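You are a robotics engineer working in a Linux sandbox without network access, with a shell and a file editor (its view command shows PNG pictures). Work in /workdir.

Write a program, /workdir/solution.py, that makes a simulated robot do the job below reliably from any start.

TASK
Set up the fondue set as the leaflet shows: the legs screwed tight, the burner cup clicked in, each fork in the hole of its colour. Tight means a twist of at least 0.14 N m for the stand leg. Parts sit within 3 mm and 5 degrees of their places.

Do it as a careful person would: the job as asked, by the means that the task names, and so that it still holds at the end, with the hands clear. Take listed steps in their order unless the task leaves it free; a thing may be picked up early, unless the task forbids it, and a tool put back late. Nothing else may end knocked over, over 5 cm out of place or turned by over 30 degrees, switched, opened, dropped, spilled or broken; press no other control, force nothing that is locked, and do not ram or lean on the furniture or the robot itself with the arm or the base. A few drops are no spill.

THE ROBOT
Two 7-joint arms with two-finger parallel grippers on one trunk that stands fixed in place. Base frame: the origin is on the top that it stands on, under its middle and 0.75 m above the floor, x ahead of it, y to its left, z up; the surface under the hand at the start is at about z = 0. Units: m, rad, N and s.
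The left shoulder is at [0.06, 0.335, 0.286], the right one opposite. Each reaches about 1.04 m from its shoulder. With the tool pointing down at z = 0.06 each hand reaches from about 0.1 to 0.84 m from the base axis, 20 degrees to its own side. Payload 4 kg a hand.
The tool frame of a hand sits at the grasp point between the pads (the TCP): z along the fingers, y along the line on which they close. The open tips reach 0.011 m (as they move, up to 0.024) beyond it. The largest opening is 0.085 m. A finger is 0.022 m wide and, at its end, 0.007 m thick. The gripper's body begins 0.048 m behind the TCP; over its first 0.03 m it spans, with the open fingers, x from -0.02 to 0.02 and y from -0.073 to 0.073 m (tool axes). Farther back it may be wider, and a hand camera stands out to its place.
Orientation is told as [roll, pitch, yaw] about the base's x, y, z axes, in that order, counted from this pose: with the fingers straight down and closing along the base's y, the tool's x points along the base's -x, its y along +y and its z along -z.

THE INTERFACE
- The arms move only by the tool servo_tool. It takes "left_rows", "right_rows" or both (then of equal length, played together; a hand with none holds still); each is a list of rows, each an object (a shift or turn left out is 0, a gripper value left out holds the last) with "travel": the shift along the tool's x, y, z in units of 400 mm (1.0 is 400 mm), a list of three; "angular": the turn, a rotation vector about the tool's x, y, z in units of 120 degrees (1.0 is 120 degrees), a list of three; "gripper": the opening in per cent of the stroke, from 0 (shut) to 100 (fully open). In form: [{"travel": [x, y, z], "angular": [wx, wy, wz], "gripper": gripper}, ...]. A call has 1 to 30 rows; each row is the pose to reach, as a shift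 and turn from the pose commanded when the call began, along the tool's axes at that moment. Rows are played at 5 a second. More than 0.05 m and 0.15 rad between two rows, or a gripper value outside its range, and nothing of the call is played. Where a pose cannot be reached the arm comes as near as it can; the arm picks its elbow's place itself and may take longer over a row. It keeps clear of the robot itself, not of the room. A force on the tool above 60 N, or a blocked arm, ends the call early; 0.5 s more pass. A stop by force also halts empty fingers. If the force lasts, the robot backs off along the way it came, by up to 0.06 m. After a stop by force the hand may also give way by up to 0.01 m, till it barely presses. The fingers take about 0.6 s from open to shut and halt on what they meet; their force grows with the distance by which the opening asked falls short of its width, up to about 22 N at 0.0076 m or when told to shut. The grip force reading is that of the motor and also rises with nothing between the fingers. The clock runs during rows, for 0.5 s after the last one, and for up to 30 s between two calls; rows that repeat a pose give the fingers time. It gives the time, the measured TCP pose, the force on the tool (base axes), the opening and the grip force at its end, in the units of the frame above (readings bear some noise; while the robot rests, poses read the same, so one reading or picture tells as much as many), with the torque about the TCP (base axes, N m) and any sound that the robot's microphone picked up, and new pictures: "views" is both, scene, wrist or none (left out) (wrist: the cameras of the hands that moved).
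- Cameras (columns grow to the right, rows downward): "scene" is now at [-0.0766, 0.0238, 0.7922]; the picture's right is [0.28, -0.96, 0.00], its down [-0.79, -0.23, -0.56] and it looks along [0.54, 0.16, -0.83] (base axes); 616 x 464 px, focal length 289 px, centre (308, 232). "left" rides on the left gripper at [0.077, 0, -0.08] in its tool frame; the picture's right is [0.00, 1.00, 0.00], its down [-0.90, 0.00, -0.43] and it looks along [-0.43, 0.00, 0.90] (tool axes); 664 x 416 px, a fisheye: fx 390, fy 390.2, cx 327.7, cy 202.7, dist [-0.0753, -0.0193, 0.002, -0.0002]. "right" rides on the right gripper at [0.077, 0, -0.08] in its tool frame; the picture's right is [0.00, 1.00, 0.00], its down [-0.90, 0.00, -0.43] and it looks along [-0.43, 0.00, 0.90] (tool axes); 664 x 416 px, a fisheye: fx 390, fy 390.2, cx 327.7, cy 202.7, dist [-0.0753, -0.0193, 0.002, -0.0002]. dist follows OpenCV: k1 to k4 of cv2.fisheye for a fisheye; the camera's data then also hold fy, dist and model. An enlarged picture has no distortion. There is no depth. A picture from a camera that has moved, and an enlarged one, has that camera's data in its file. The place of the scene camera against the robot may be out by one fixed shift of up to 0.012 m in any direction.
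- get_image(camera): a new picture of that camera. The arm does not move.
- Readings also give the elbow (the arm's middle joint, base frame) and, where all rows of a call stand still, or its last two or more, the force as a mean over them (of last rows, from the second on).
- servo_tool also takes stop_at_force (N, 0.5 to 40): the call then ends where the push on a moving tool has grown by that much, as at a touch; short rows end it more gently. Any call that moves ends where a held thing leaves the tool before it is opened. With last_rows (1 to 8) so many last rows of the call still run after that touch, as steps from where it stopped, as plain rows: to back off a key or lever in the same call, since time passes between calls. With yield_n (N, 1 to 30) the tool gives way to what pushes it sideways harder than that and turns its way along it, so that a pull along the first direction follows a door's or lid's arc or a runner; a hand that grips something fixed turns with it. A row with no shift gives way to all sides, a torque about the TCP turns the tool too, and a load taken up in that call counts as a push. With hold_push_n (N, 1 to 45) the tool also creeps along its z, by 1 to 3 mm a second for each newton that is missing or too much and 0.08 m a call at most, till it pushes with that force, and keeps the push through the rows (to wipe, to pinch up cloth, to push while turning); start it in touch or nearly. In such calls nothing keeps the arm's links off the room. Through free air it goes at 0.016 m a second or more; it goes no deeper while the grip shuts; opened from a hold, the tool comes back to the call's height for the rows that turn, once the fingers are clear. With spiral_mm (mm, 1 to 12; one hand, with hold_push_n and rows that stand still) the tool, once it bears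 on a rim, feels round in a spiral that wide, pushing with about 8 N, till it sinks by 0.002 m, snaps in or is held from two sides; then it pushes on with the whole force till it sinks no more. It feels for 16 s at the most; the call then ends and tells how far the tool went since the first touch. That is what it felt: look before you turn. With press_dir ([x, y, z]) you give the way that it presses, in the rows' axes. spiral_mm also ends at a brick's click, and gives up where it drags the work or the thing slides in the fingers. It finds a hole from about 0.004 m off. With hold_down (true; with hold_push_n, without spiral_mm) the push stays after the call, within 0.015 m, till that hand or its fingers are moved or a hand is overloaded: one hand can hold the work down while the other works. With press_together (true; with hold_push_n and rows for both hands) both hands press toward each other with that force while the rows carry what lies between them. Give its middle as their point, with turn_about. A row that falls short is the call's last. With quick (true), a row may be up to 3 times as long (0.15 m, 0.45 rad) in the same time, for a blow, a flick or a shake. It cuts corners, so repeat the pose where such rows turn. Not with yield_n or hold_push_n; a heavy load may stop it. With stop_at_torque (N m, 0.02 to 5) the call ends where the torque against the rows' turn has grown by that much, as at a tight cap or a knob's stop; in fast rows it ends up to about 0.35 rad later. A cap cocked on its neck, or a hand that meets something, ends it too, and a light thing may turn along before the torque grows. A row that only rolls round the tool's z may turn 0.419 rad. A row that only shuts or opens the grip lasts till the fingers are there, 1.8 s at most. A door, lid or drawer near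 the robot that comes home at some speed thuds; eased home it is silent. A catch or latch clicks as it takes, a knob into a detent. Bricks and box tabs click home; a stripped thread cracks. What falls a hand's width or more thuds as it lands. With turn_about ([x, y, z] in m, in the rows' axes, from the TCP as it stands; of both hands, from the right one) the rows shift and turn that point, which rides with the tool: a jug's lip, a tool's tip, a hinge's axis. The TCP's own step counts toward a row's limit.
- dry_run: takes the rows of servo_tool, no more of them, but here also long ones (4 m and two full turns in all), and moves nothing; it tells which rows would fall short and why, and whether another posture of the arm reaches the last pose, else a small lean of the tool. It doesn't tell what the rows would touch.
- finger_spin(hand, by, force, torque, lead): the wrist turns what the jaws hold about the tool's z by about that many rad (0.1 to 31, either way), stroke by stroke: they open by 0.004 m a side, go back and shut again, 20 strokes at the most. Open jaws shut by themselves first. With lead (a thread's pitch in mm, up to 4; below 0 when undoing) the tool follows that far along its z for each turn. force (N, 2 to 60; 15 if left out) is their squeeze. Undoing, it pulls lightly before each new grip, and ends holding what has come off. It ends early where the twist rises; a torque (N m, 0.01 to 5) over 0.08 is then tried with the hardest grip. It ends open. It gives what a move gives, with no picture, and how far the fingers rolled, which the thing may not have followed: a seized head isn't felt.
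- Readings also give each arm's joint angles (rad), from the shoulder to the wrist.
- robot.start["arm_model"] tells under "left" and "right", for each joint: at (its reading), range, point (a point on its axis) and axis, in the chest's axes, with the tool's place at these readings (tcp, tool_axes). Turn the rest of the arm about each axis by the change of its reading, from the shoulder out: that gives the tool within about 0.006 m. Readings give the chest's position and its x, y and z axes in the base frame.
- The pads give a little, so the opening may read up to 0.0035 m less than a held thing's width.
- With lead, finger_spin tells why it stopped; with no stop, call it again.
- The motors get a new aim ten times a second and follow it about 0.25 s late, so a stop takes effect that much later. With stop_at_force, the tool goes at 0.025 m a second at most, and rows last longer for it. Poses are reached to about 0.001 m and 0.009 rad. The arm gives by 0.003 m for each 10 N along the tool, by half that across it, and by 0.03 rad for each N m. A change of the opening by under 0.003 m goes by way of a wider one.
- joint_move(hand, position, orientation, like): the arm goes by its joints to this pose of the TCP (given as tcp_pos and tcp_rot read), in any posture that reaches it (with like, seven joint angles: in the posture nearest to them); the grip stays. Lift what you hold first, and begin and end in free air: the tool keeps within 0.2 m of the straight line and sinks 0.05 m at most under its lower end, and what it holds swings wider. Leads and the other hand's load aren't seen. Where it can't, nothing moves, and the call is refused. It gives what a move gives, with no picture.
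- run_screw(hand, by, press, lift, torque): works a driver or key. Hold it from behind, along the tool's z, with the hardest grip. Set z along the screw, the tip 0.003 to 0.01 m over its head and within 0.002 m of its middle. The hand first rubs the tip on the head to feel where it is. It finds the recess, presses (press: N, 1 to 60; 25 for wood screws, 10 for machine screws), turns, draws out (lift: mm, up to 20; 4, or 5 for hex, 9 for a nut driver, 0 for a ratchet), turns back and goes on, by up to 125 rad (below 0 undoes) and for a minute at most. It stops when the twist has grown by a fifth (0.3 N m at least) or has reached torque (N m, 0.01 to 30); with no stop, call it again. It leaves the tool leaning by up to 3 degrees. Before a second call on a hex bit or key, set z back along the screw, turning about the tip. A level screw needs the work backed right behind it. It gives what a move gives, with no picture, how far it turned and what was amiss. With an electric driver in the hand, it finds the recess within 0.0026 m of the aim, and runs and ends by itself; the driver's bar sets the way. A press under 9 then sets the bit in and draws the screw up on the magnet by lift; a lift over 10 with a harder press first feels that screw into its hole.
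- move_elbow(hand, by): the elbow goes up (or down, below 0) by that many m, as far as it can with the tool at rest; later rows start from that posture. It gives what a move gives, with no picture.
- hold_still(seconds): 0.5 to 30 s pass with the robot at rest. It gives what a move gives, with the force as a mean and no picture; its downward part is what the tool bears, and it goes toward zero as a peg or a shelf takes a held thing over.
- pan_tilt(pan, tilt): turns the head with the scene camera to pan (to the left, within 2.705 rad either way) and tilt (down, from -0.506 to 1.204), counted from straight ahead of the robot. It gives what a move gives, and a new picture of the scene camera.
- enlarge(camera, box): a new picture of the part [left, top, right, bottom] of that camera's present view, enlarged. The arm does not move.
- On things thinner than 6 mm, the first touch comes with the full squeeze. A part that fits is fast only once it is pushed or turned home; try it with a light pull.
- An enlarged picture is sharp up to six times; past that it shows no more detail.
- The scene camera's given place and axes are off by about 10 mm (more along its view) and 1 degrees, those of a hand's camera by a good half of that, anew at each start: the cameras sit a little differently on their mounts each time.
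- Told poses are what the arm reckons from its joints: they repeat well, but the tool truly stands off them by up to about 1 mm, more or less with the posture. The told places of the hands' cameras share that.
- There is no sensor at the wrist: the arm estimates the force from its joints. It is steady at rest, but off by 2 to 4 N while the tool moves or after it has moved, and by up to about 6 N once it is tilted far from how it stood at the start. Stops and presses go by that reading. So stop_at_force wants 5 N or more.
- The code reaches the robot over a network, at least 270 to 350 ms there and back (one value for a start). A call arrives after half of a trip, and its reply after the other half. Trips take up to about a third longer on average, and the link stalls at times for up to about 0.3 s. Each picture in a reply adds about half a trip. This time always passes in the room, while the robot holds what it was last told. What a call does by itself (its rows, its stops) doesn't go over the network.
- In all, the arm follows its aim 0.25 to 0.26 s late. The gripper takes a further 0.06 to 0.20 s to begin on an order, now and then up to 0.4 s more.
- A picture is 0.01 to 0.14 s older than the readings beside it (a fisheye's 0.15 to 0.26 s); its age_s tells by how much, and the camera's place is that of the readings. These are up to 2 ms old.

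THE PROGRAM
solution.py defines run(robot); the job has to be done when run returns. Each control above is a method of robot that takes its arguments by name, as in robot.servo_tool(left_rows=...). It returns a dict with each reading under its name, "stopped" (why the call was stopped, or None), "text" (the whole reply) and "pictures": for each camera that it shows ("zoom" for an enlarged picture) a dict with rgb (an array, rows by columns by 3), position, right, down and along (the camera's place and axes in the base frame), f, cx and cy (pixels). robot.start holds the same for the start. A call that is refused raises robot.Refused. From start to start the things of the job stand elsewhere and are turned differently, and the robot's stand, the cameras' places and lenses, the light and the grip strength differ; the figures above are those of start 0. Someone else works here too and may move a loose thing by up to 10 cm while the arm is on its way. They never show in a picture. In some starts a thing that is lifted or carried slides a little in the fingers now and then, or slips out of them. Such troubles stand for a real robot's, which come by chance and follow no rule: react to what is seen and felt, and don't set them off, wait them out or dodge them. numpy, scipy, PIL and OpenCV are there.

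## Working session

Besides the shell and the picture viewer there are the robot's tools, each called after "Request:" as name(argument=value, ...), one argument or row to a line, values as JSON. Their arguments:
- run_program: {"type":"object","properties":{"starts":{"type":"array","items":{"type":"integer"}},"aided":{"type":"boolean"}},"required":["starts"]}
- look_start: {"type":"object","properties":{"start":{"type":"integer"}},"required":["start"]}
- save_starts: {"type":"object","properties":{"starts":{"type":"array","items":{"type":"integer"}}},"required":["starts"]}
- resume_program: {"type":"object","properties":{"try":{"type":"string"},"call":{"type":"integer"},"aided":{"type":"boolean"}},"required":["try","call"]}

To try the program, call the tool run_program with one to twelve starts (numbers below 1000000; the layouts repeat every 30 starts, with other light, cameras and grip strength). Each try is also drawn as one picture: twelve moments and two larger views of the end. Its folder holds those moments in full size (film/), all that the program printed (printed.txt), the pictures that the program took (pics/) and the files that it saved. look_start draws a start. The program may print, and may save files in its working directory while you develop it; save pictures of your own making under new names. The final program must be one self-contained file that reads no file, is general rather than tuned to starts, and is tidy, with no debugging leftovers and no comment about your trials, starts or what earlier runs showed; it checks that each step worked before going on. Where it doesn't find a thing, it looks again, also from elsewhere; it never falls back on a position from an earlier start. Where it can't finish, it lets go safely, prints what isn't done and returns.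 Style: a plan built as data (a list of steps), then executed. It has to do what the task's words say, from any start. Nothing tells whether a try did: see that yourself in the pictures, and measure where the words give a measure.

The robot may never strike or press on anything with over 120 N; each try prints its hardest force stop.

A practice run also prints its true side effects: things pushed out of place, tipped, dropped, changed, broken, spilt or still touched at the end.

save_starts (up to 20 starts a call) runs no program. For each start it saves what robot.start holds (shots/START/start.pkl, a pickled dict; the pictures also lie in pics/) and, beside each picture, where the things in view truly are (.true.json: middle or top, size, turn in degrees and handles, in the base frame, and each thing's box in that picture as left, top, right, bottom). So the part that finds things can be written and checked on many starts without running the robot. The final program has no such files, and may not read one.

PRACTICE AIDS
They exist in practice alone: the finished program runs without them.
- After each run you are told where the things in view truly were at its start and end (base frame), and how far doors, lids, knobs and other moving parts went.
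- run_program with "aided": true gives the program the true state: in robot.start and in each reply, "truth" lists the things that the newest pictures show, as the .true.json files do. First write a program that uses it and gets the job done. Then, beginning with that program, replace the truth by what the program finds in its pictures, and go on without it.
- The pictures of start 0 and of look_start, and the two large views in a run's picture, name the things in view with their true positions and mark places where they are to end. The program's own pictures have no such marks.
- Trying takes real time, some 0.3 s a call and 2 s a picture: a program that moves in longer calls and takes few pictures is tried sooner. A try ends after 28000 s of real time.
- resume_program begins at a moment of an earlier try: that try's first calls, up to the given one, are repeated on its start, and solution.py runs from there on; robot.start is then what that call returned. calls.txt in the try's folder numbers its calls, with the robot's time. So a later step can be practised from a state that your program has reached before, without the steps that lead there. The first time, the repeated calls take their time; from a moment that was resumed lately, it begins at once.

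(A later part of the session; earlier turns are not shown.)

```bash
cd /workdir; ls; ls runs | tail -30; wc -l src/*
```

```text
__pycache__
dev
pics
runs
shots
solution.py
src
start0
v
017_start9
018_start0
018_start1
018_start10
018_start11
018_start12
018_start2
018_start25
018_start4
018_start5
018_start7
018_start8
018_start9
019_start4
020_start4
021_start4
022_start2
023_start4
024_start0
024_start11
024_start12
024_start13
024_start14
024_start15
024_start16
024_start17
024_start18
024_start19
024_start25
024_start4
   109 src/a2_outline.py
   284 src/a_base.py
   237 src/b_parts.py
   279 src/c_vision.py
   180 src/d_hand.py
   160 src/e_plan.py
   242 src/f_bench.py
   531 src/g_job.py
    34 src/h_run.py
  2056 total
```

```bash
cd /workdir; cat src/g_job.py
```

```text
# ------------------------------------------------------------------------------ the job

@dataclass
class Step:
    action: Callable
    text: str
    part: str = None
    kind: Kind = None
    place: np.ndarray = None    # in the board's frame; for a fork, from its hole


@dataclass
class Load:
    """A part in a hand, and its pose in the tool's axes."""
    hand: Hand
    part: Part
    held: np.ndarray


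THREAD_PITCH, THREAD_LENGTH = 0.001, 0.004
TIGHT = 0.15        # N m; what the task asks for, and a margin
NIP_GRIP = 27       # N; with this grip on a leg's foot the fingers slip well above TIGHT, and spare the thread
FULL_SQUEEZE = 0.0076   # how far the opening asked falls short of a thing's width at the hardest grip
TOUCH, KNOCK = 7, 12    # N; the forces that end a move that is meant to touch, and one that is not
SURVEY = [(0.47, 0.38), (0.16, 0.4), (0.16, 0.12)]     # x, and y out from the board's middle


class Job:
    def __init__(self, robot, plan):
        self.link = Link(robot)
        self.hands = [Hand(self.link, name) for name in ("left", "right")]
        self.head = Lens(self.link, "scene", camera_pose(robot.start["pictures"]["scene"]), [0.01, 0.01, 0.02] + [0.012] * 3)
        self.steps = [step for step in plan if step.part]
        self.parts = {step.part: Part(step.part, step.kind) for step in self.steps}
        self.bench = Bench(list(self.parts.values()))
        self.parked = {hand: resting(hand, Obstacles([MAST])) for hand in self.hands}
        self.load, self.banned, self.rolled = None, [], 0.0

    # -- getting about

    def other(self, hand):
        return self.hands[hand is self.hands[0]]

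    def solids(self, hand, *without, planning=True):
        """What is in a hand's way; for planning, the other arm is taken to be parked."""
        other = self.other(hand)
        arm = other.solids(self.parked[other].posture if planning else other.posture)
        return self.bench.solids(*without) + self.bench.room + [MAST] + arm

    def obstacles(self, hand, *without):
        return Obstacles(self.solids(hand, *without))

    def travel(self, choice):
        hand, load = choice.hand, self.load
        balls, without = gripper_balls(hand.opening), []
        if load and load.hand is hand:
            balls, without = np.vstack([balls, carried(load.held, load.part.kind.balls())]), [load.part]
        if np.abs(hand.posture - choice.posture).max() < 0.25 and apart(hand.pose, choice.waiting)[0] < 0.02:
            hand.go(choice.waiting)
        else:
            hand.travel(choice.waiting, choice.posture, balls, Obstacles(self.solids(hand, *without, planning=False) + [SLAB]))

    def park(self, hand):
        if np.linalg.norm(hand.pose[:3, 3] - self.parked[hand].tool[:3, 3]) > 0.02:
            self.parked[hand] = resting(hand, Obstacles(self.bench.room + [MAST]))
            self.travel(self.parked[hand])

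    def bring(self, choice):
        self.park(self.other(choice.hand))
        self.travel(choice)

    def view(self, hands, target, distance, seen_from):
        """A picture of the table round a point, from a side from which it has not been seen."""
        choices = [best_view(hand, target, distance, self.solids(hand), seen_from) for hand in hands]
        choice = min(filter(None, choices), key=lambda choice: choice.cost, default=None)
        if choice is None:
            return None
        self.bring(choice)
        seen_from.append(choice.tool)
        return choice.hand.look_wide()

    # -- finding things

    def find_board(self):
        """Find the board with the head's camera; if need be, move the arms away and turn the head."""
        data = self.link.robot.start["pictures"]["scene"]
        for pan in (0.0, 0.35, -0.35, None):
            if self.bench.find_board(Picture(data, self.head, camera_pose(data))):
                return
            if pan is None:
                raise Setback("the board and the leaflet were not found")
            for hand in self.hands:
                self.park(hand)
            data = self.link.call("pan_tilt", pan=pan, tilt=0.95)["pictures"]["scene"]

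    def survey(self, step):
        """Find the board, fit the hands' cameras to it, and look the table over for the parts."""
        self.find_board()
        pictures = []
        for hand, side in zip(self.hands, (1, -1)):
            hand.grip(0.05)
            seen_from, fits = [], 0
            while fits < 2:
                if len(seen_from) == 5:
                    raise Setback(f"the {hand.name} camera does not show the board clearly")
                picture = self.view([hand], apply(self.bench.board.pose, [0, -0.04, 0.02]), 0.24, seen_from)
                if picture is None:
                    raise Setback(f"the {hand.name} hand cannot get over the board")
                if self.bench.calibrate(pictures + [picture]):
                    pictures.append(picture)
                    fits += 1
            hand.grip(STROKE)
            for picture in pictures[-2:]:
                self.bench.search(picture, self.unsure())
            for target in self.lookouts(side):
                if picture := self.unsure() and self.view([hand], target, 0.33, []):
                    self.bench.search(picture, self.unsure())
        seen_from, holder = [], apply(self.bench.board.pose, np.mean(HOLES, axis=0) + HOLDER_TOP * Z)
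        while not self.bench.read_holes(pictures):
            pictures.append(len(seen_from) < 3 and self.view(self.hands, holder, 0.13, seen_from))
            if not pictures[-1]:
                raise Setback("the colours of the holes cannot be made out")
        for part in self.bench.parts:
            if part.pose is None:
                part.lost_at = self.bench.board.pose[:3, 3]
        self.find_lost()

    def unsure(self):
        return [part for part in self.bench.parts if part.sure < 0.75]

    def lookouts(self, side):
        return [np.array([x, self.bench.board.pose[1, 3] - 0.04 + side * y, 0]) for x, y in SURVEY]

    def find_lost(self):
        """Look for each part whose place is not known: where it last was, then everywhere."""
        seen_from = {}
        for distance in (0.28, 0.33, 0.2):
            targets = [part.lost_at for part in self.bench.parts if part.pose is None] * 2
            targets += [apply(self.bench.board.pose, [0, -0.04, 0]), *self.lookouts(1), *self.lookouts(-1)]
            for target in targets:
                lost = [part for part in self.bench.parts if part.pose is None]
                if not lost:
                    return
                if picture := self.view(self.hands, target, distance, seen_from.setdefault(tuple(target), [])):
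                    self.bench.search(picture, lost)
        for part in self.bench.parts:
            if part.pose is None:
                raise Hopeless(f"the {part.name} was not found")

    def check_board(self):
        """Look at the board from above, in case that it has been moved."""
        seen_from = []
        for distance in (0.26, 0.3, 0.34):
            picture = self.view(self.hands, apply(self.bench.board.pose, [0, -0.04, 0.04]), distance, seen_from)
            if picture and self.bench.track_board([picture]) is not None:
                return
        raise Hopeless("the board was not found again")

    # -- taking hold

    def choose_carry(self, part, goals):
        """The best grasp by either hand; of parts that are alike, the handiest one is taken."""
        best, handiest = None, part
        for twin in self.bench.parts:
            if twin.kind is part.kind and not twin.fitted:
                for hand in sorted(self.hands, key=lambda hand: np.linalg.norm(hand.pose[:3, 3] - twin.middle())):
                    choice = best_carry(hand, twin, goals, self.obstacles(hand, twin), self.banned, best.cost if best else 20)
                    if choice:
                        best, handiest = choice, twin
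        part.pose, handiest.pose = handiest.pose, part.pose
        return best

    def reach(self, part, hold, choose):
        """Bring open fingers round a part, by the grasp that choose() gives. Returns the hand."""
        for _ in range(6):
            self.find_lost()
            choice = choose()
            if choice is None:
                self.banned.clear()
                raise Awkward(f"no way was found to take hold of the {part.name}")
            hand, planned = choice.hand, part.pose
            hand.grip(hold.width + hold.slack)
            self.bring(choice)
            if part.fitted:
                self.bench.track_board([hand.look_wide()])
            else:
                self.bench.review(hand.look_wide(), part)
            if any(other.pose is None for other in self.bench.parts):
                continue
            part.pose = part.kind.turned_like(part.pose, planned)
            grasp = inverse(planned) @ choice.tool
            distance, angle = apart(part.pose, planned)
            if distance > 0.01 or angle > 0.1:
                continue
            if not pick_choices(hand, part, hold, part.pose @ grasp, self.obstacles(hand, part)):
                continue
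            points = apply(inverse(grasp), part.kind.balls()[:, :3])
            clear = fingertip(hold.width) - points[np.abs(points[:, 0]) < 0.02, 2].min() + 0.01
            hand.go(part.pose @ grasp @ shift(z=-clear), 0.015)
            if not self.bench.pinpoint(hand.look(carried(part.pose, part.kind.balls())[:, :3]), part) and not part.fitted:
                hand.go(choice.waiting)
                continue
            tool = part.pose @ grasp
            hand.go(tool @ shift(z=-clear))
            if not hand.ease(tool, 9):
                self.banned.append((hand, tool))
                raise Setback(f"the fingers met something on their way to the {part.name}")
            hand.steady(tool)
            return hand
        raise Setback(f"the {part.name} does not stay where it is seen")

    def clasp(self, part, hold, choose):
        """Close the fingers on a part. Returns the hand."""
        hand = self.reach(part, hold, choose)
        tool = hand.pose
        hand.grip(0)
        if abs(hand.opening - hold.width) > 0.003:
            self.banned.append((hand, tool))
            if hand.opening < hold.width / 2:
                part.lose()
            hand.grip(hold.width + hold.slack)
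            raise Setback(f"the fingers did not close on the {part.name}")
        return hand

    def take(self, part, goals):
        """Take hold of a part so that it can be brought to one of the poses that goals() gives."""
        hand = self.clasp(part, part.kind.hold, lambda: self.choose_carry(part, goals()))
        self.load = Load(hand, part, inverse(hand.pose) @ part.pose)
        return hand

    def pick(self, part, goals):
        """Take hold of a part and lift it."""
        hand = self.take(part, goals)
        tool, rise = hand.pose, rise_from(part.kind, part.pose)
        if part.kind in FORKS:
            self.bench.spent += part.solids()[len(part.kind.solids):]
        part.pose = None
        came = hand.ease(raised(tool, 0.015), KNOCK)
        self.check_hold()
        if not came:
            self.let_go()
            raise Setback(f"the {part.name} does not come up")
        hand.go(raised(tool, rise), 0.015)
        self.check_hold()

    def check_hold(self):
        if self.load.hand.opening < self.load.part.kind.hold.width / 2:
            raise Setback(f"the {self.load.part.name} has slipped from the fingers")

    # -- putting down

    def look_in_hand(self, points=()):
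        """Measure the held part anew. Returns the pictures, which also show the given points."""
        load = self.load
        hand, part = load.hand, load.part
        self.check_hold()
        pictures = [hand.look_wide(), hand.look(np.vstack([apply(hand.pose @ load.held, part.kind.balls()[:, :3]), *points]))]
        held = self.bench.in_hand(pictures, part, load.held)
        if held is None:
            raise Setback(f"the {part.name} is not seen in the fingers as it was taken")
        load.held = held
        for picture in pictures:
            picture.fingers += [solid.at(hand.pose @ held) for solid in part.kind.solids]
        return pictures

    def aim(self, place):
        """Look at the held part and the board together. Returns the tool pose that seats the part."""
        load = self.load
        kind, seat = load.part.kind, self.bench.board.pose @ place
        near = np.linalg.norm((load.hand.pose @ load.held - seat)[:3, 3]) < kind.depth + 0.02
        board = self.bench.track_board(self.look_in_hand(apply(seat, dots(15, 1000 * kind.depth)) if near else []))
        if board is None:
            raise Setback("the board is not where it was")
        return kind.turned_like(board @ place, load.hand.pose @ load.held) @ inverse(load.held)

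    def carry_over(self, place):
        """Bring the held part over its place. Returns the tool pose that seats it."""
        load = self.load
        hand, kind = load.hand, load.part.kind
        for _ in range(4):
            choice = best_place(hand, kind, load.held, kind.turns(self.bench.board.pose @ place), self.obstacles(hand))
            if choice is None:
                raise Setback(f"the {load.part.name} cannot be put in as it is held")
            self.bring(choice)
            tool = self.aim(place)
            distance, angle = apart(tool, choice.tool)
            if distance < 0.006 and angle < 0.08:
                return tool
        raise Setback(f"the {load.part.name} keeps moving in the fingers")

    def lower(self, tool, step=0.002):
        """Lower the held part till it touches. Returns how far over the given pose the tool then is."""
        hand = self.load.hand
        hand.slide(raised(hand.pose, tool[2, 3] - hand.pose[2, 3] - 0.01), step, stop_at_force=TOUCH)
        return hand.pose[2, 3] - tool[2, 3]

    def insert(self, place):
        """Put the held part into its place; if it lands on the rim, look again, or feel for the place."""
        hand, kind = self.load.hand, self.load.part.kind
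        tool, hover = self.carry_over(place), kind.depth + 0.008
        step = 0.002 if kind.depth < 0.03 else 0.004
        for attempt in range(4):
            for _ in range(3):
                if not hand.ease(raised(tool, hover), KNOCK):
                    raise Setback(f"the {self.load.part.name} met something over its place")
                before, tool = tool, self.aim(place)
                if apart(tool, before)[0] < 0.0015:
                    break
            hand.steady(raised(tool, hover))
            short = self.lower(tool, step)
            if short > kind.play and (attempt or kind in FORKS):
                hand.rows([{}] * 5, hold_push_n=8, spiral_mm=4, press_dir=(-hand.pose[2, :3]).tolist())
                short = self.lower(tool, step)
            self.check_hold()
            if short < kind.play or not hand.ease(raised(hand.pose, hover - short), KNOCK):
                return
        raise Setback(f"the {self.load.part.name} does not go into its place")

    def let_go(self):
        """Open the fingers a little and draw them away from the part that they held."""
        load, self.load = self.load, None
        hand, hold = load.hand, load.part.kind.hold
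        load.part.pose, load.part.sure = hand.pose @ load.held, 0.0
        hand.grip(hold.width + min(hold.slack, 0.012))
        hand.go(backed(hand.pose), 0.012)
        return hand

    def confirm(self, hand, part, place, leeway=0.003):
        """Make sure that a part sits in its place; if it does not seem to, look from other sides too."""
        points, seen_from = carried(part.pose, part.kind.balls())[:, :3], [hand.pose]
        picture = hand.look_wide()
        while picture and not self.bench.sits([picture, hand.look(points)], part, place, leeway):
            picture = len(seen_from) < 3 and self.view([hand], points.mean(0), 0.17, seen_from)
        if not part.fitted:
            if not part.sure:
                part.lose()
            raise Setback(f"the {part.name} does not sit in its place")

    def free_places(self, kind):
        """For each free spot of the table, the handiest first, the poses in which a part may rest there."""
        bench, rest = self.bench, kind.rests[-1 if kind in FORKS else 0].pose
        spots = apply(bench.board.pose, [-0.07, -0.04, 0]) + lattice(0.04, 0.2 * X, 0.5 * Y)
        size = np.linalg.norm(apply(rest, kind.balls()[:, :3])[:, :2], axis=1).max()
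        gaps = Obstacles(bench.solids() + bench.room + bench.spent).gaps(np.c_[spots + 0.01 * Z, np.full(len(spots), size)], 0.08)
        reaches = np.min([np.linalg.norm(spots[:, :2] - hand.arm.shoulder[:2], axis=1) for hand in self.hands], axis=0)
        costs = 2 * np.abs(reaches - 0.38) + 0.3 * np.linalg.norm(spots - bench.board.pose[:3, 3], axis=1) - 5 * gaps
        return [[shift(*spots[k]) @ turn(Z, yaw) @ rest for yaw in around(12)] for k in np.argsort(costs)[:60] if gaps[k] > 0.01]

    def set_aside(self):
        """Put the held part down on a free spot of the table."""
        load = self.load
        hand, kind = load.hand, load.part.kind
        for goals in self.free_places(kind):
            if choice := best_place(hand, kind, load.held, goals, self.obstacles(hand)):
                self.bring(choice)
                hand.go(raised(choice.tool, 0.05))
                self.lower(raised(choice.tool, -0.004), 0.003)
                self.let_go()
                load.part.pose = min(goals, key=lambda goal: apart(goal, choice.tool @ load.held)[1])
                load.part.lost_at = load.part.middle() * [1, 1, 0]
                return
        raise Hopeless(f"there is no free spot for the {load.part.name}")

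    # -- the steps' actions

    def place(self, step):
        return shift(*self.bench.holes.get(step.kind, np.zeros(3))) @ step.place

    def put(self, part, place):
        """Bring a part to a place on the board, and keep hold of it."""
        def goals():
            return part.kind.turns(self.bench.board.pose @ place)

        part.fitted = False
        try:
            self.pick(part, goals)
        except Awkward:
            self.pick(part, lambda: sum(self.free_places(part.kind)[:24:4], []))
            self.set_aside()
            self.pick(part, goals)
        self.insert(place)

    def fit(self, step):
        """Put a part into its place."""
        part = self.parts[step.part]
        self.put(part, step.place)
        self.confirm(self.let_go(), part, step.place)

    def plant(self, step):
        """Put a fork into its hole. One that hangs in the hole is not drawn out, as its tines would catch."""
        part, place = self.parts[step.part], self.place(step)
        if part.pose is not None and lean(part.pose) < 0.3:
            hand = self.take(part, lambda: [part.pose])
            self.lower(raised(hand.pose, place[2, 3] - part.pose[2, 3]))
        else:
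            self.put(part, place)
        self.confirm(self.let_go(), part, place, 0.005)

    def click(self, step):
        """Put a part in and press it till it clicks."""
        part = self.parts[step.part]
        self.link.heard.clear()
        self.put(part, step.place)
        hand = self.load.hand
        for force in (15, 30):
            if "snap" not in self.link.heard:
                hand.rows([{}] * 8, hold_push_n=force, press_dir=(-hand.pose[2, :3]).tolist())
        clicked = "snap" in self.link.heard
        self.confirm(self.let_go(), part, step.place)
        if not clicked:
            raise Setback(f"the {part.name} did not click")

    def stand(self, step):
        """Stand a leg on its stud."""
        part, place = self.parts[step.part], raised(step.place, THREAD_LENGTH)
        self.put(part, place)
        self.confirm(self.let_go(), part, place, 0.005)
        self.rolled = 0.0

    def on_stud(self, step):
        """Whether a step's leg stands on its stud, screwed down or not."""
        self.find_lost()
        part = self.parts[step.part]
        part.fitted = apart(part.pose, self.bench.board.pose @ step.place)[0] < 0.008 and lean(part.pose) < 0.2
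        return part.fitted

    def cheapest_grasp(self, choices, part):
        return cheapest([choice for hand in self.hands for choice in choices(hand, part, self.obstacles(hand, part))])

    def screw(self, step):
        """Spin a leg down its thread, till the twist rises or it has had more than all its turns."""
        part, turns = self.parts[step.part], 2 * math.pi * THREAD_LENGTH / THREAD_PITCH
        if not self.on_stud(step):
            self.stand(step)
        hand = self.clasp(part, part.kind.hold, lambda: self.cheapest_grasp(spin_choices, part))
        for _ in range(8):
            reply = self.link.call("finger_spin", hand=hand.name, by=float(np.clip(turns + 6 - self.rolled, 3, 31)),
                                   force=22, torque=0.2, lead=1000 * THREAD_PITCH)
            self.rolled += reply["fingers rolled"]
            if self.rolled > turns + (-1 if reply["stopped"] else 5):
                break
        hand.go(backed(hand.pose), 0.012)
        self.rolled = min(self.rolled, turns) - 2 * math.pi     # a repeated step gives it one more turn at least
        self.confirm(hand, part, step.place)

    def tighten(self, step):
        """Take a leg by its foot and swing the hand round it, till the twist is felt and the fingers slip."""
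        part = self.parts[step.part]
        if not self.on_stud(step):
            self.screw(step)
        hand = self.clasp(part, FOOT, lambda: self.cheapest_grasp(nip_choices, part))
        squeeze = FULL_SQUEEZE * NIP_GRIP / float(hand.reading("grasp_force"))
        tool, felt = hand.pose, 0
        swung = part.pose @ turn(Z, -NIP) @ inverse(part.pose) @ tool
        for _ in range(6):
            hand.grip(FOOT.width - squeeze)
            felt += bool(hand.slide(swung, stop_at_torque=TIGHT)["stopped"])
            hand.slide(swung)
            hand.grip(FOOT.width + FOOT.slack)
            hand.go(tool)
            if felt == 2:
                break
        hand.go(backed(tool), 0.012)
        self.confirm(hand, part, step.place)
        if felt < 2:
            raise Setback(f"the {part.name} did not come tight")

    def inspect(self, step):
        """Look the set over from several sides, and put back what has left its place."""
        doubtful, seen_from = [done for done in self.steps if done.kind in (LID, *FORKS)], []
        while doubtful and len(seen_from) < 4:
            picture = self.view(self.hands, apply(self.bench.board.pose, [0, -0.09, 0.15]), 0.17, seen_from)
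            if picture is None:
                break
            doubtful = [done for done in doubtful
                        if not self.bench.sits([picture], self.parts[done.part], self.place(done), 0.005)]
        for done in doubtful:
            print(f"The {done.part} has left its place.")
            self.do(done)

    def withdraw(self, step=None):
        """Clear both hands away."""
        for hand in self.hands:
            self.park(hand)

    # -- when something has gone wrong

    def recover(self):
        """Get back to empty hands in free air."""
        if load := self.load:
            hand, part = load.hand, load.part
            hand.grip(0)
            pose = hand.pose @ load.held
            if hand.opening < part.kind.hold.width / 2:
                part.pose, self.load = pose, None
                part.lose()
            elif hand.ease(raised(hand.pose, max(rise_from(part.kind, pose), 0)), KNOCK):
                self.set_aside()
            else:
                self.let_go()
        for hand in self.hands:
            gap = self.obstacles(hand).gaps(carried(hand.pose, gripper_balls(hand.opening))).min()
            if hand.pose[2, 3] < TRAVEL_HEIGHT + 0.02 or gap < 0.015:
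                hand.ease(backed(hand.pose), 15)

    def do(self, step):
        """Carry a step out; after a setback, begin it anew."""
        for attempt in range(6):
            try:
                if attempt:
                    self.recover()
                    if attempt > 1 and self.bench.holes:
                        self.check_board()
                step.action(self, step)
                self.banned.clear()
                return
            except Setback as setback:
                print(f"Setback ({step.text}): {setback}.")
        raise Hopeless("it failed too often")

    def give_up(self):
        """Put down what is held, on a free spot or else right where it is, and clear the hands away."""
        with suppress(Setback, Hopeless):
            self.recover()
        with suppress(Setback):
            if self.load:
                self.lower(shift(), 0.004)
                self.let_go()
            self.withdraw()
```

```bash
cd /workdir; cat dev/logger.py; cat src/h_run.py; grep -n -i "crack" runs/024_*/out.txt | head; ls runs/024_start25; head -c 6000 runs/024_start25/out.txt
```

```text
import pickle, time, os, builtins
np.set_printoptions(precision=1,suppress=True,linewidth=220,floatmode='fixed')
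_OUT=open(os.environ.get('OUTTXT','out.txt'),'w',buffering=1); _LOG=open(os.environ.get('CALLS','calls.pk'),'wb'); _N=[0]; TRUTH={}; SUP=[]; JOB=[]
def P(*a): builtins.print(*a,file=_OUT)
def print(*a): P('!!',*a); builtins.print(*a)
_call=Link.call
def _logged(self,control,**k):
    if not _N[0]: pickle.dump({a:(v if a!='pictures' else {c:{x:y for x,y in p.items() if x!='rgb'} for c,p in v.items()}) for a,v in self.robot.start.items()},_LOG)
    _N[0]+=1
    try: r=_call(self,control,**k)
    except Setback as e: P(' #',_N[0],'REFUSED',str(e)[:200]); pickle.dump((_N[0],control,k,str(e)),_LOG); raise
    rec={a:v for a,v in r.items() if a not in('pictures','arm_model')}
    rec['cams']={c:{a:v for a,v in p.items() if a!='rgb'} for c,p in r.get('pictures',{}).items()}
    pickle.dump((_N[0],control,k,rec),_LOG); _LOG.flush()
    if 'truth' in r and r.get('pictures'): TRUTH['now']=r['truth']
    keep=[l.replace('the force on the tool changed by as much as was asked','force').split('; the commanded')[0][:170] for l in r['text'].split('\n') if l and not l.startswith(('left_','right_','chest','head','clock')) and 'joints allow' not in l and ' times' not in l]
    if keep and control not in('get_image','enlarge'): P(' #',_N[0],control,r.get('clock'),' | '.join(keep))
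    return r
Link.call=_logged
_TN={'leg':'stand leg','damper':'burner damper','pot':'fondue pot','crock':'dip crock','lid':'fondue lid'}
def cmp(kind,pose):
    if pose is None: return 'None'
    b=kind.balls()[:,:3]; c=(b.max(0)+b.min(0))/2
    if kind in FORKS: c=np.array([0,0,.0885])
    name=_TN.get(kind.name,kind.name.replace(' fork',' fondue fork'))
    ts=[t for t in TRUTH.get('now') or [] if t['name']==name]
    if not ts: return ''
    cs=[apply(pose@turn(Z,a),c) for a in (around(3) if kind is RING else [0])]
    t,c=min(((t,c) for t in ts for c in cs),key=lambda tc:np.linalg.norm(tc[0]['centre']-tc[1]))
    return 'err %s lean %.1f/%s'%((c-t['centre'])*1e3,np.degrees(lean(pose)),t['tilt'])+(' yaw %.1f/%s'%(np.degrees(heading(pose[:,0])),t['yaw']) if kind.period else '')
def _tw(a,b): return untwist(inverse(a)@b)*[1e3,1e3,1e3,57.3,57.3,57.3] if a is not None and b is not None else None
_sup=Sighting.support
def _s(self): v=_sup(self); SUP.append('%.2f/%d'%(v,len(self.rows))); return v
Sighting.support=_s
_CASES=open(os.environ.get('CASES','cases.pk'),'wb')
_look=Lens.look
def _l(self,*a,**k):
    p=_look(self,*a,**k); p.n=_N[0]; return p
Lens.look=_l
def _enc(x):
    if isinstance(x,Picture): return ('pic',getattr(x,'n',0),x.lens.name,x.carrier,x.opening,x.lens.mount.values.copy(),x.lens.wood,[(f.pose,f.half,f.ring,f.flare,f.skin) for f in x.fingers])
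    if isinstance(x,Part): return ('part',x.name)
    if isinstance(x,list): return [_enc(y) for y in x]
    return x
def _case(name,b,a):
    pickle.dump((name,_N[0],[(p.name,p.pose,p.sure,p.lost_at,p.fitted) for p in [b.board,b.leaflet,*b.parts]],_enc(list(a)),TRUTH.get('now')),_CASES); _CASES.flush()
def wrap(cls,name,show):
    f=getattr(cls,name)
    def g(self,*a,**k):
        if cls is Bench: _case(name,self,a)
        n=len(SUP); before=show(self,a,None,None); r=f(self,*a,**k)
        t=show(self,a,r,before)
        if t: P('  ',name,'#%d'%_N[0],t,' '.join(SUP[n:][-4:]))
        del SUP[n:]; return r
    setattr(cls,name,g)
wrap(Bench,'calibrate',lambda s,a,r,b:1 if b is None else f'{r} {untwist(s.board.pose)[[0,1,5]]*1e3}')
wrap(Bench,'in_hand',lambda s,a,r,b:1 if b is None else f'{_tw(a[2],r)} '+(cmp(a[1].kind,a[0][0].carrier@r) if r is not None else ''))
wrap(Bench,'track_board',lambda s,a,r,b:[s.board.pose] if b is None else f'{_tw(b[0],r)}')
wrap(Bench,'pinpoint',lambda s,a,r,b:[a[1].pose] if b is None else f'{r} {_tw(b[0],a[1].pose)} {cmp(a[1].kind,a[1].pose)}')
wrap(Bench,'review',lambda s,a,r,b:[{p:p.pose for p in s.parts}] if b is None else f'{a[1].sure:.2f} {cmp(a[1].kind,a[1].pose)} '+' '.join(f'[{p.name} MOVED {None if p.pose is None else (p.pose-q)[:3,3]*1e3}]' for p,q in b[0].items() if q is not None and (p.pose is None or np.linalg.norm((p.pose-q)[:3,3])>.006)))
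wrap(Bench,'search',lambda s,a,r,b:[[p for p in a[1] if p.pose is None]] if b is None else b[0] and f'found {[p.name for p in b[0] if p.pose is not None]}'[:100])
_ref=refine; LAST=[]
def refine(s,g,*a): _ref(s,g,*a); LAST[:]=[s,g]
wrap(Bench,'sits',lambda s,a,r,b:1 if b is None else f'{r} {LAST[1][0].values*[1e3,1e3,1e3,57.3,57.3,57.3]} {cmp(a[1].kind,LAST[1][0].pose)}')
wrap(Bench,'read_holes',lambda s,a,r,b:1 if b is None else f'{r} '+' '.join('%s:%.0f'%(k.name[:3],v[0]*1e3) for k,v in s.holes.items()))
def _legs():
    return ' '.join('%s %s z%.1f'%(t['name'][-4:],t['yaw'],t['centre'][2]*1e3) for t in TRUTH.get('now') or [] if t['name'] in('stand leg','fondue base'))
wrap(Job,'confirm',lambda s,a,r,b:1 if b is None else (_legs() if a[1].kind is LEG else ''))
wrap(Job,'cheapest_grasp',lambda s,a,r,b:[time.process_time()] if b is None else (f'{r.hand.name} cost {r.cost:.1f} tilt {np.pi-lean(r.tool):.2f}' if r else 'NONE')+' cpu %.1f'%(time.process_time()-b[0]))
_gr=Hand.grip
def _g(self,o):
    r=_gr(self,o)
    if self.reading('grasp_force')>3 and abs(self.opening-FOOT.width)<.003: P('   grip #%d %.4f -> %.4f %.1f N'%(_N[0],o,self.opening,self.reading('grasp_force')))
    return r
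Hand.grip=_g
wrap(Job,'lower',lambda s,a,r,b:1 if b is None else f'short {r*1e3:.1f} F {s.load.hand.reading("wrist_force")}')
wrap(Job,'choose_carry',lambda s,a,r,b:[time.process_time()] if b is None else (f'{r.hand.name} cost {r.cost:.1f} tilt {np.pi-lean(r.tool):.2f} at {a[0].pose[:3,3]*1e3}' if r else 'NONE')+' cpu %.1f'%(time.process_time()-b[0]))
_do=Job.do
def _d(self,step):
    JOB[:]=[self]; P('==',step.text,'#%d'%_N[0],'t',self.link.readings['clock'],'cpu %.0f'%time.process_time())
    try: return _do(self,step)
    except Hopeless: raise
    except Exception:
        import traceback; P(traceback.format_exc()); raise
Job.do=_d


# ------------------------------------------------------------------------------ the plan

PLAN = [
    Step(Job.survey, "find the board and the parts"),
    *[Step(action, f"{verb} the {nth} leg", f"{nth} leg", LEG, shift(*stud) @ shift(z=BOARD_TOP))
      for nth, stud in zip(("first", "second", "third"), STUDS)
      for action, verb in ((Job.stand, "put on"), (Job.screw, "screw down"), (Job.tighten, "tighten"))],
    Step(Job.click, "click the burner cup in", "burner cup", CUP, shift(z=BOARD_TOP)),
    Step(Job.fit, "put the fuel tin into the cup", "fuel tin", TIN, shift(z=0.022)),
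    Step(Job.fit, "put the damper on the tin", "damper", DAMPER, shift(z=0.053)),
    Step(Job.fit, "put the pot ring on the legs", "pot ring", RING, shift(z=0.098)),
    Step(Job.fit, "put the pot on the ring", "pot", POT, shift(z=0.105) @ turn(Z, math.radians(110))),
    Step(Job.fit, "put the crock into the pot", "crock", CROCK, shift(z=0.12)),
    Step(Job.fit, "put the lid on", "lid", LID, shift(z=0.172)),
    *[Step(Job.plant, f"put the {kind.name} into its hole", kind.name, kind, shift(z=HOLDER_TOP - kind.depth))
      for kind in FORKS],
    Step(Job.inspect, "look the set over"),
    Step(Job.withdraw, "clear the hands away"),
]


def run(robot):
    cv2.setNumThreads(1)
    job = Job(robot, PLAN)
    for done, step in enumerate(PLAN):
        try:
            job.do(step)
        except Hopeless as reason:
            job.give_up()
            print(f"Stopped: {reason}. Not done: " + "; ".join(step.text for step in PLAN[done:]) + ".")
            return
    print("The fondue set is set up.")
calls.pk
calls.txt
cases.pk
film
film.png
out.txt
pics
printed.txt
solution.py
== find the board and the parts #0 t 0.0 cpu 0
   calibrate #4 True [394.4 -10.4   1.7] 0.97/124 0.81/388
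   calibrate #6 True [394.9 -10.3  -0.4] 0.98/124 0.96/124 0.80/388 0.86/400
   search #7 found ['first leg', 'burner cup', 'fuel tin', 'pot', 'red fork', 'blue fork', 'white fork'] 0.82/101 0.80/101 0.42/66 0.33/95
   search #7 found ['yellow fork'] 0.83/96 0.81/96 0.68/97 0.76/96
   search #9 found ['pot ring', 'crock'] 0.28/90 0.46/87 0.25/71 0.36/70
   search #11 found ['second leg'] 0.13/60 0.15/72 0.27/73 0.14/71
   search #13 found [] 0.32/102 0.34/65 0.37/57 0.24/62
   calibrate #18 True [394.9 -10.2   0.1] 0.99/124 0.81/387 0.86/400 0.89/401
   calibrate #20 True [394.8 -10.1   1.0] 0.78/386 0.86/400 0.89/401 0.78/312
   search #21 found ['third leg'] 0.25/104 0.31/45 0.23/48 0.38/69
   search #21 found ['purple fork'] 0.72/90 0.80/82 0.80/82 0.62/91
   search #23 found ['damper', 'lid', 'green fork'] 0.92/99 0.92/99 0.67/103 0.92/99
   read_holes #23 True red:-78 yel:-46 gre:-16 blu:16 whi:46 pur:78 
== put on the first leg #23 t 57.7 cpu 8
   choose_carry #23 left cost 1.1 tilt 0.00 at [247.0 -86.3   0.0] cpu 3.3 
   review #28 0.82 err [-0.1 -0.4 -0.5] lean 0.0/0  0.86/109 0.84/97
   pinpoint #30 True [ 0.5 -0.2  0.0  0.0  0.0 -0.2] err [ 0.4 -0.7 -0.5] lean 0.0/0 0.91/109
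   in_hand #41 [ 0.0 -0.0  0.6  0.4 -0.0  0.0] err [1.3 0.4 0.6] lean 0.5/0 0.81/88 0.73/103
   track_board #41 [ 0.4 -0.2  0.4 -0.0  0.0 -0.1] 0.93/217
   in_hand #44 [ 0.0  0.0  0.0  0.0 -0.0  0.0] err [ 1.2 -0.0  0.4] lean 0.1/0 0.83/88 0.77/103
   track_board #44 [-0.1  0.0  0.5  0.0  0.0 -0.0] 0.99/137
 # 48 servo_tool 101.5 stopped in row 11 (left hand): force
   lower #48 short 0.4 F [-1.1 -0.1  1.1] 
   track_board #52 [ 0.5 -0.4  0.8  0.0  0.0 -0.1] 0.97/154
   sits #52 True [ 0.1 -0.1  0.6  0.1 -0.1 -0.0] err [ 1.2 -0.8  0.8] lean 0.1/0 0.89/109 0.87/109
   confirm #52  leg -25.0 z69.0  leg -37.0 z47.0  leg 73.0 z47.0 
== screw down the first leg #52 t 105.5 cpu 12
   cheapest_grasp #52 left cost 0.3 tilt 0.00 cpu 0.3 
   track_board #55 [-0.5  0.6  0.6  0.0  0.0  0.1] 0.95/153
   pinpoint #57 True [-0.0  0.5  0.0  0.0  0.0 -0.1] err [ 0.5  0.4 -0.5] lean 0.0/0 0.83/109
 # 64 finger_spin 180.7 fingers rolled: 15.184 | strokes: 6
 # 65 finger_spin 251.9 fingers rolled: 9.634 | strokes: 7 | stopped: the twist at the wrist rose to the torque asked for
   track_board #68 [ 0.2 -0.2  0.8  0.0  0.0  0.0] 0.92/171
   sits #68 True [ 0.1  0.0  0.5 -0.1 -0.1 -0.1] err [ 0.9 -0.2  0.8] lean 0.1/0 0.85/112 0.90/112
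   confirm #68  leg -15.0 z65.0  leg -37.0 z47.0  leg 73.0 z47.0 
== tighten the first leg #68 t 254.3 cpu 13
   cheapest_grasp #68 left cost 1.3 tilt 0.55 cpu 0.6 
   track_board #72 [ 0.0  0.1  0.4 -0.0 -0.0  0.1] 0.86/144
   pinpoint #74 True [-0.2 -0.1  0.0  0.0  0.0 -0.0] err [ 0.7 -0.1 -0.5] lean 0.0/0 0.83/103
   grip #80 0.0000 -> 0.0260 27.9 N
   grip #81 0.0181 -> 0.0260 28.3 N
   grip #86 0.0181 -> 0.0260 27.5 N
   grip #91 0.0181 -> 0.0260 27.8 N
   grip #96 0.0181 -> 0.0255 26.7 N
   grip #101 0.0181 -> 0.0255 27.7 N
   grip #106 0.0181 -> 0.0255 27.5 N
   track_board #113 [-0.6 -0.2  0.4  0.0 -0.0 -0.0] 0.85/143
   sits #113 True [-0.1 -0.3  0.0 -0.1  0.0 -0.1] err [ 0.2 -0.4 -0.1] lean 0.1/0 0.73/111 0.93/111
   confirm #113  leg -25.0 z65.0  leg -37.0 z47.0  leg 73.0 z47.0 
!! Setback (tighten the first leg): the first leg did not come tight.
   cheapest_grasp #113 left cost 1.3 tilt 0.55 cpu 0.5 
   track_board #116 [ 0.1  0.1  0.6 -0.0 -0.0  0.1] 0.86/142
   pinpoint #118 True [ 0.4 -0.2  0.0  0.0  0.0 -0.0] err [ 0.8  0.0 -0.5] lean 0.0/0 0.79/103
   grip #124 0.0000 -> 0.0255 27.5 N
   grip #125 0.0180 -> 0.0255 28.2 N
   grip #130 0.0180 -> 0.0255 27.6 N
   grip #135 0.0180 -> 0.0255 27.8 N
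   grip #140 0.0180 -> 0.0255 27.0 N
   grip #145 0.0180 -> 0.0255 27.5 N
   grip #150 0.0180 -> 0.0255 27.6 N
   track_board #157 [-1.1 -0.2  0.3 -0.0 -0.0  0.2] 0.87/143
   sits #157 True [-0.1 -0.6 -0.1 -0.0 -0.0 -0.0] err [ 0.1 -0.3 -0.3] lean 0.1/0 0.66/111 0.90/111
   confirm #157  leg -25.0 z65.0  leg -37.0 z47.0  leg 73.0 z47.0 
!! Setback (tighten the first leg): the first leg did not come tight.
   track_board #161 [ 0.1  0.7  0.4  0.0 -0.0 -0.1] 0.89/391
   cheapest_grasp #161 right cost 1.3 tilt 0.55 cpu 0.6 
   track_board #164 [-0.6 -0.4 -0.1  0.0  0.0  0.0] 0.86/273
   pinpoint #166 True [ 0.5 -0.4  0.0  0.0  0.0 -0.0] err [ 0.3  0.1 -0.5] lean 0.0/0 0.78/103
   grip #172 0.0000 -> 0.0260 27.5 N
   grip #173 0.0180 -> 0.0260 27.7 N
 # 174 servo_tool 416.7 stopped in row 5 (right hand): the torque grew by the amount asked
   grip #178 0.0180 -> 0.0260 27.3 N
 # 179 servo_tool 424.7 stopped in row 5 (right hand): the torque grew by the amount asked
   track_board #185 [ 0.1  0.1  0.2  0.0 -0.0  0.0] 0.87/274
   sits #185 True [-0.5  0.6  0.7  0.1 -0.0 -0.2] err [-0.7  1.0  0.4] lean 0.1/0 0.71/110 0.87/110
   confirm #185  leg -25.0 z65.0  leg -37.0 z47.0  leg 73.0 z47.0 
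== put on the second leg #185 t 431.7 cpu 16
   choose_carry #185 right cost 0.9 tilt 0.00 at [153.2 105.0   0.0] cpu 1.2 
   review #189 0.74 err [-0.2  0.3 -0.5] lean 0.0/0  0.78/112 0.92/103
   pinpoint #191 True [ 0.1  0.2  0.0  0.0  0.0 -0.1] err [-0.0  0.4 -0.5] lean 0.0/0 0.93/111
   in_hand #202 [-0.1 -0.1  0.6 -0.1 -0.1  0.0] err [0.3 0.4 1.1] lean 0.1/0 0.81/98 0.78/108
   track_board #202 [ 0.8  0.2  0.3 -0.0 -0.0  0.0] 0.77/128
   in_hand #205 [ 0.0  0.0 -0.0  0.0  0.0  0.0] err [ 0.1 -0.6  0.7] lean 0.2/0 0.79/98 0.79/108
   track_board #205 [-0.4  0.5  0.3  0.0 -0.0  0.1] 1.00/49
 # 209 servo_tool 469.8 stopped in row 11 (right hand): force
   lower #209 short 0.4 F [-0.1  0.0  0.4] 
   track_board #213 [-0.4 -0.2 -0.1  0.0 -0.0  0.1] 0.90/116
   sits #213 True [-0.2  0.3  0.9  0.0 -0.1 -0.0] err [-0.6  0.1  0.3] lean 0.1/0 0.73/110 0.86/110
   confirm #213  leg -25.0 z65.0  leg -37.0 z47.0  leg 29.0 z69.0 
== screw down the second leg #213 t 473.4 cpu 17
   cheapest_grasp #213 right cost 0.3
```

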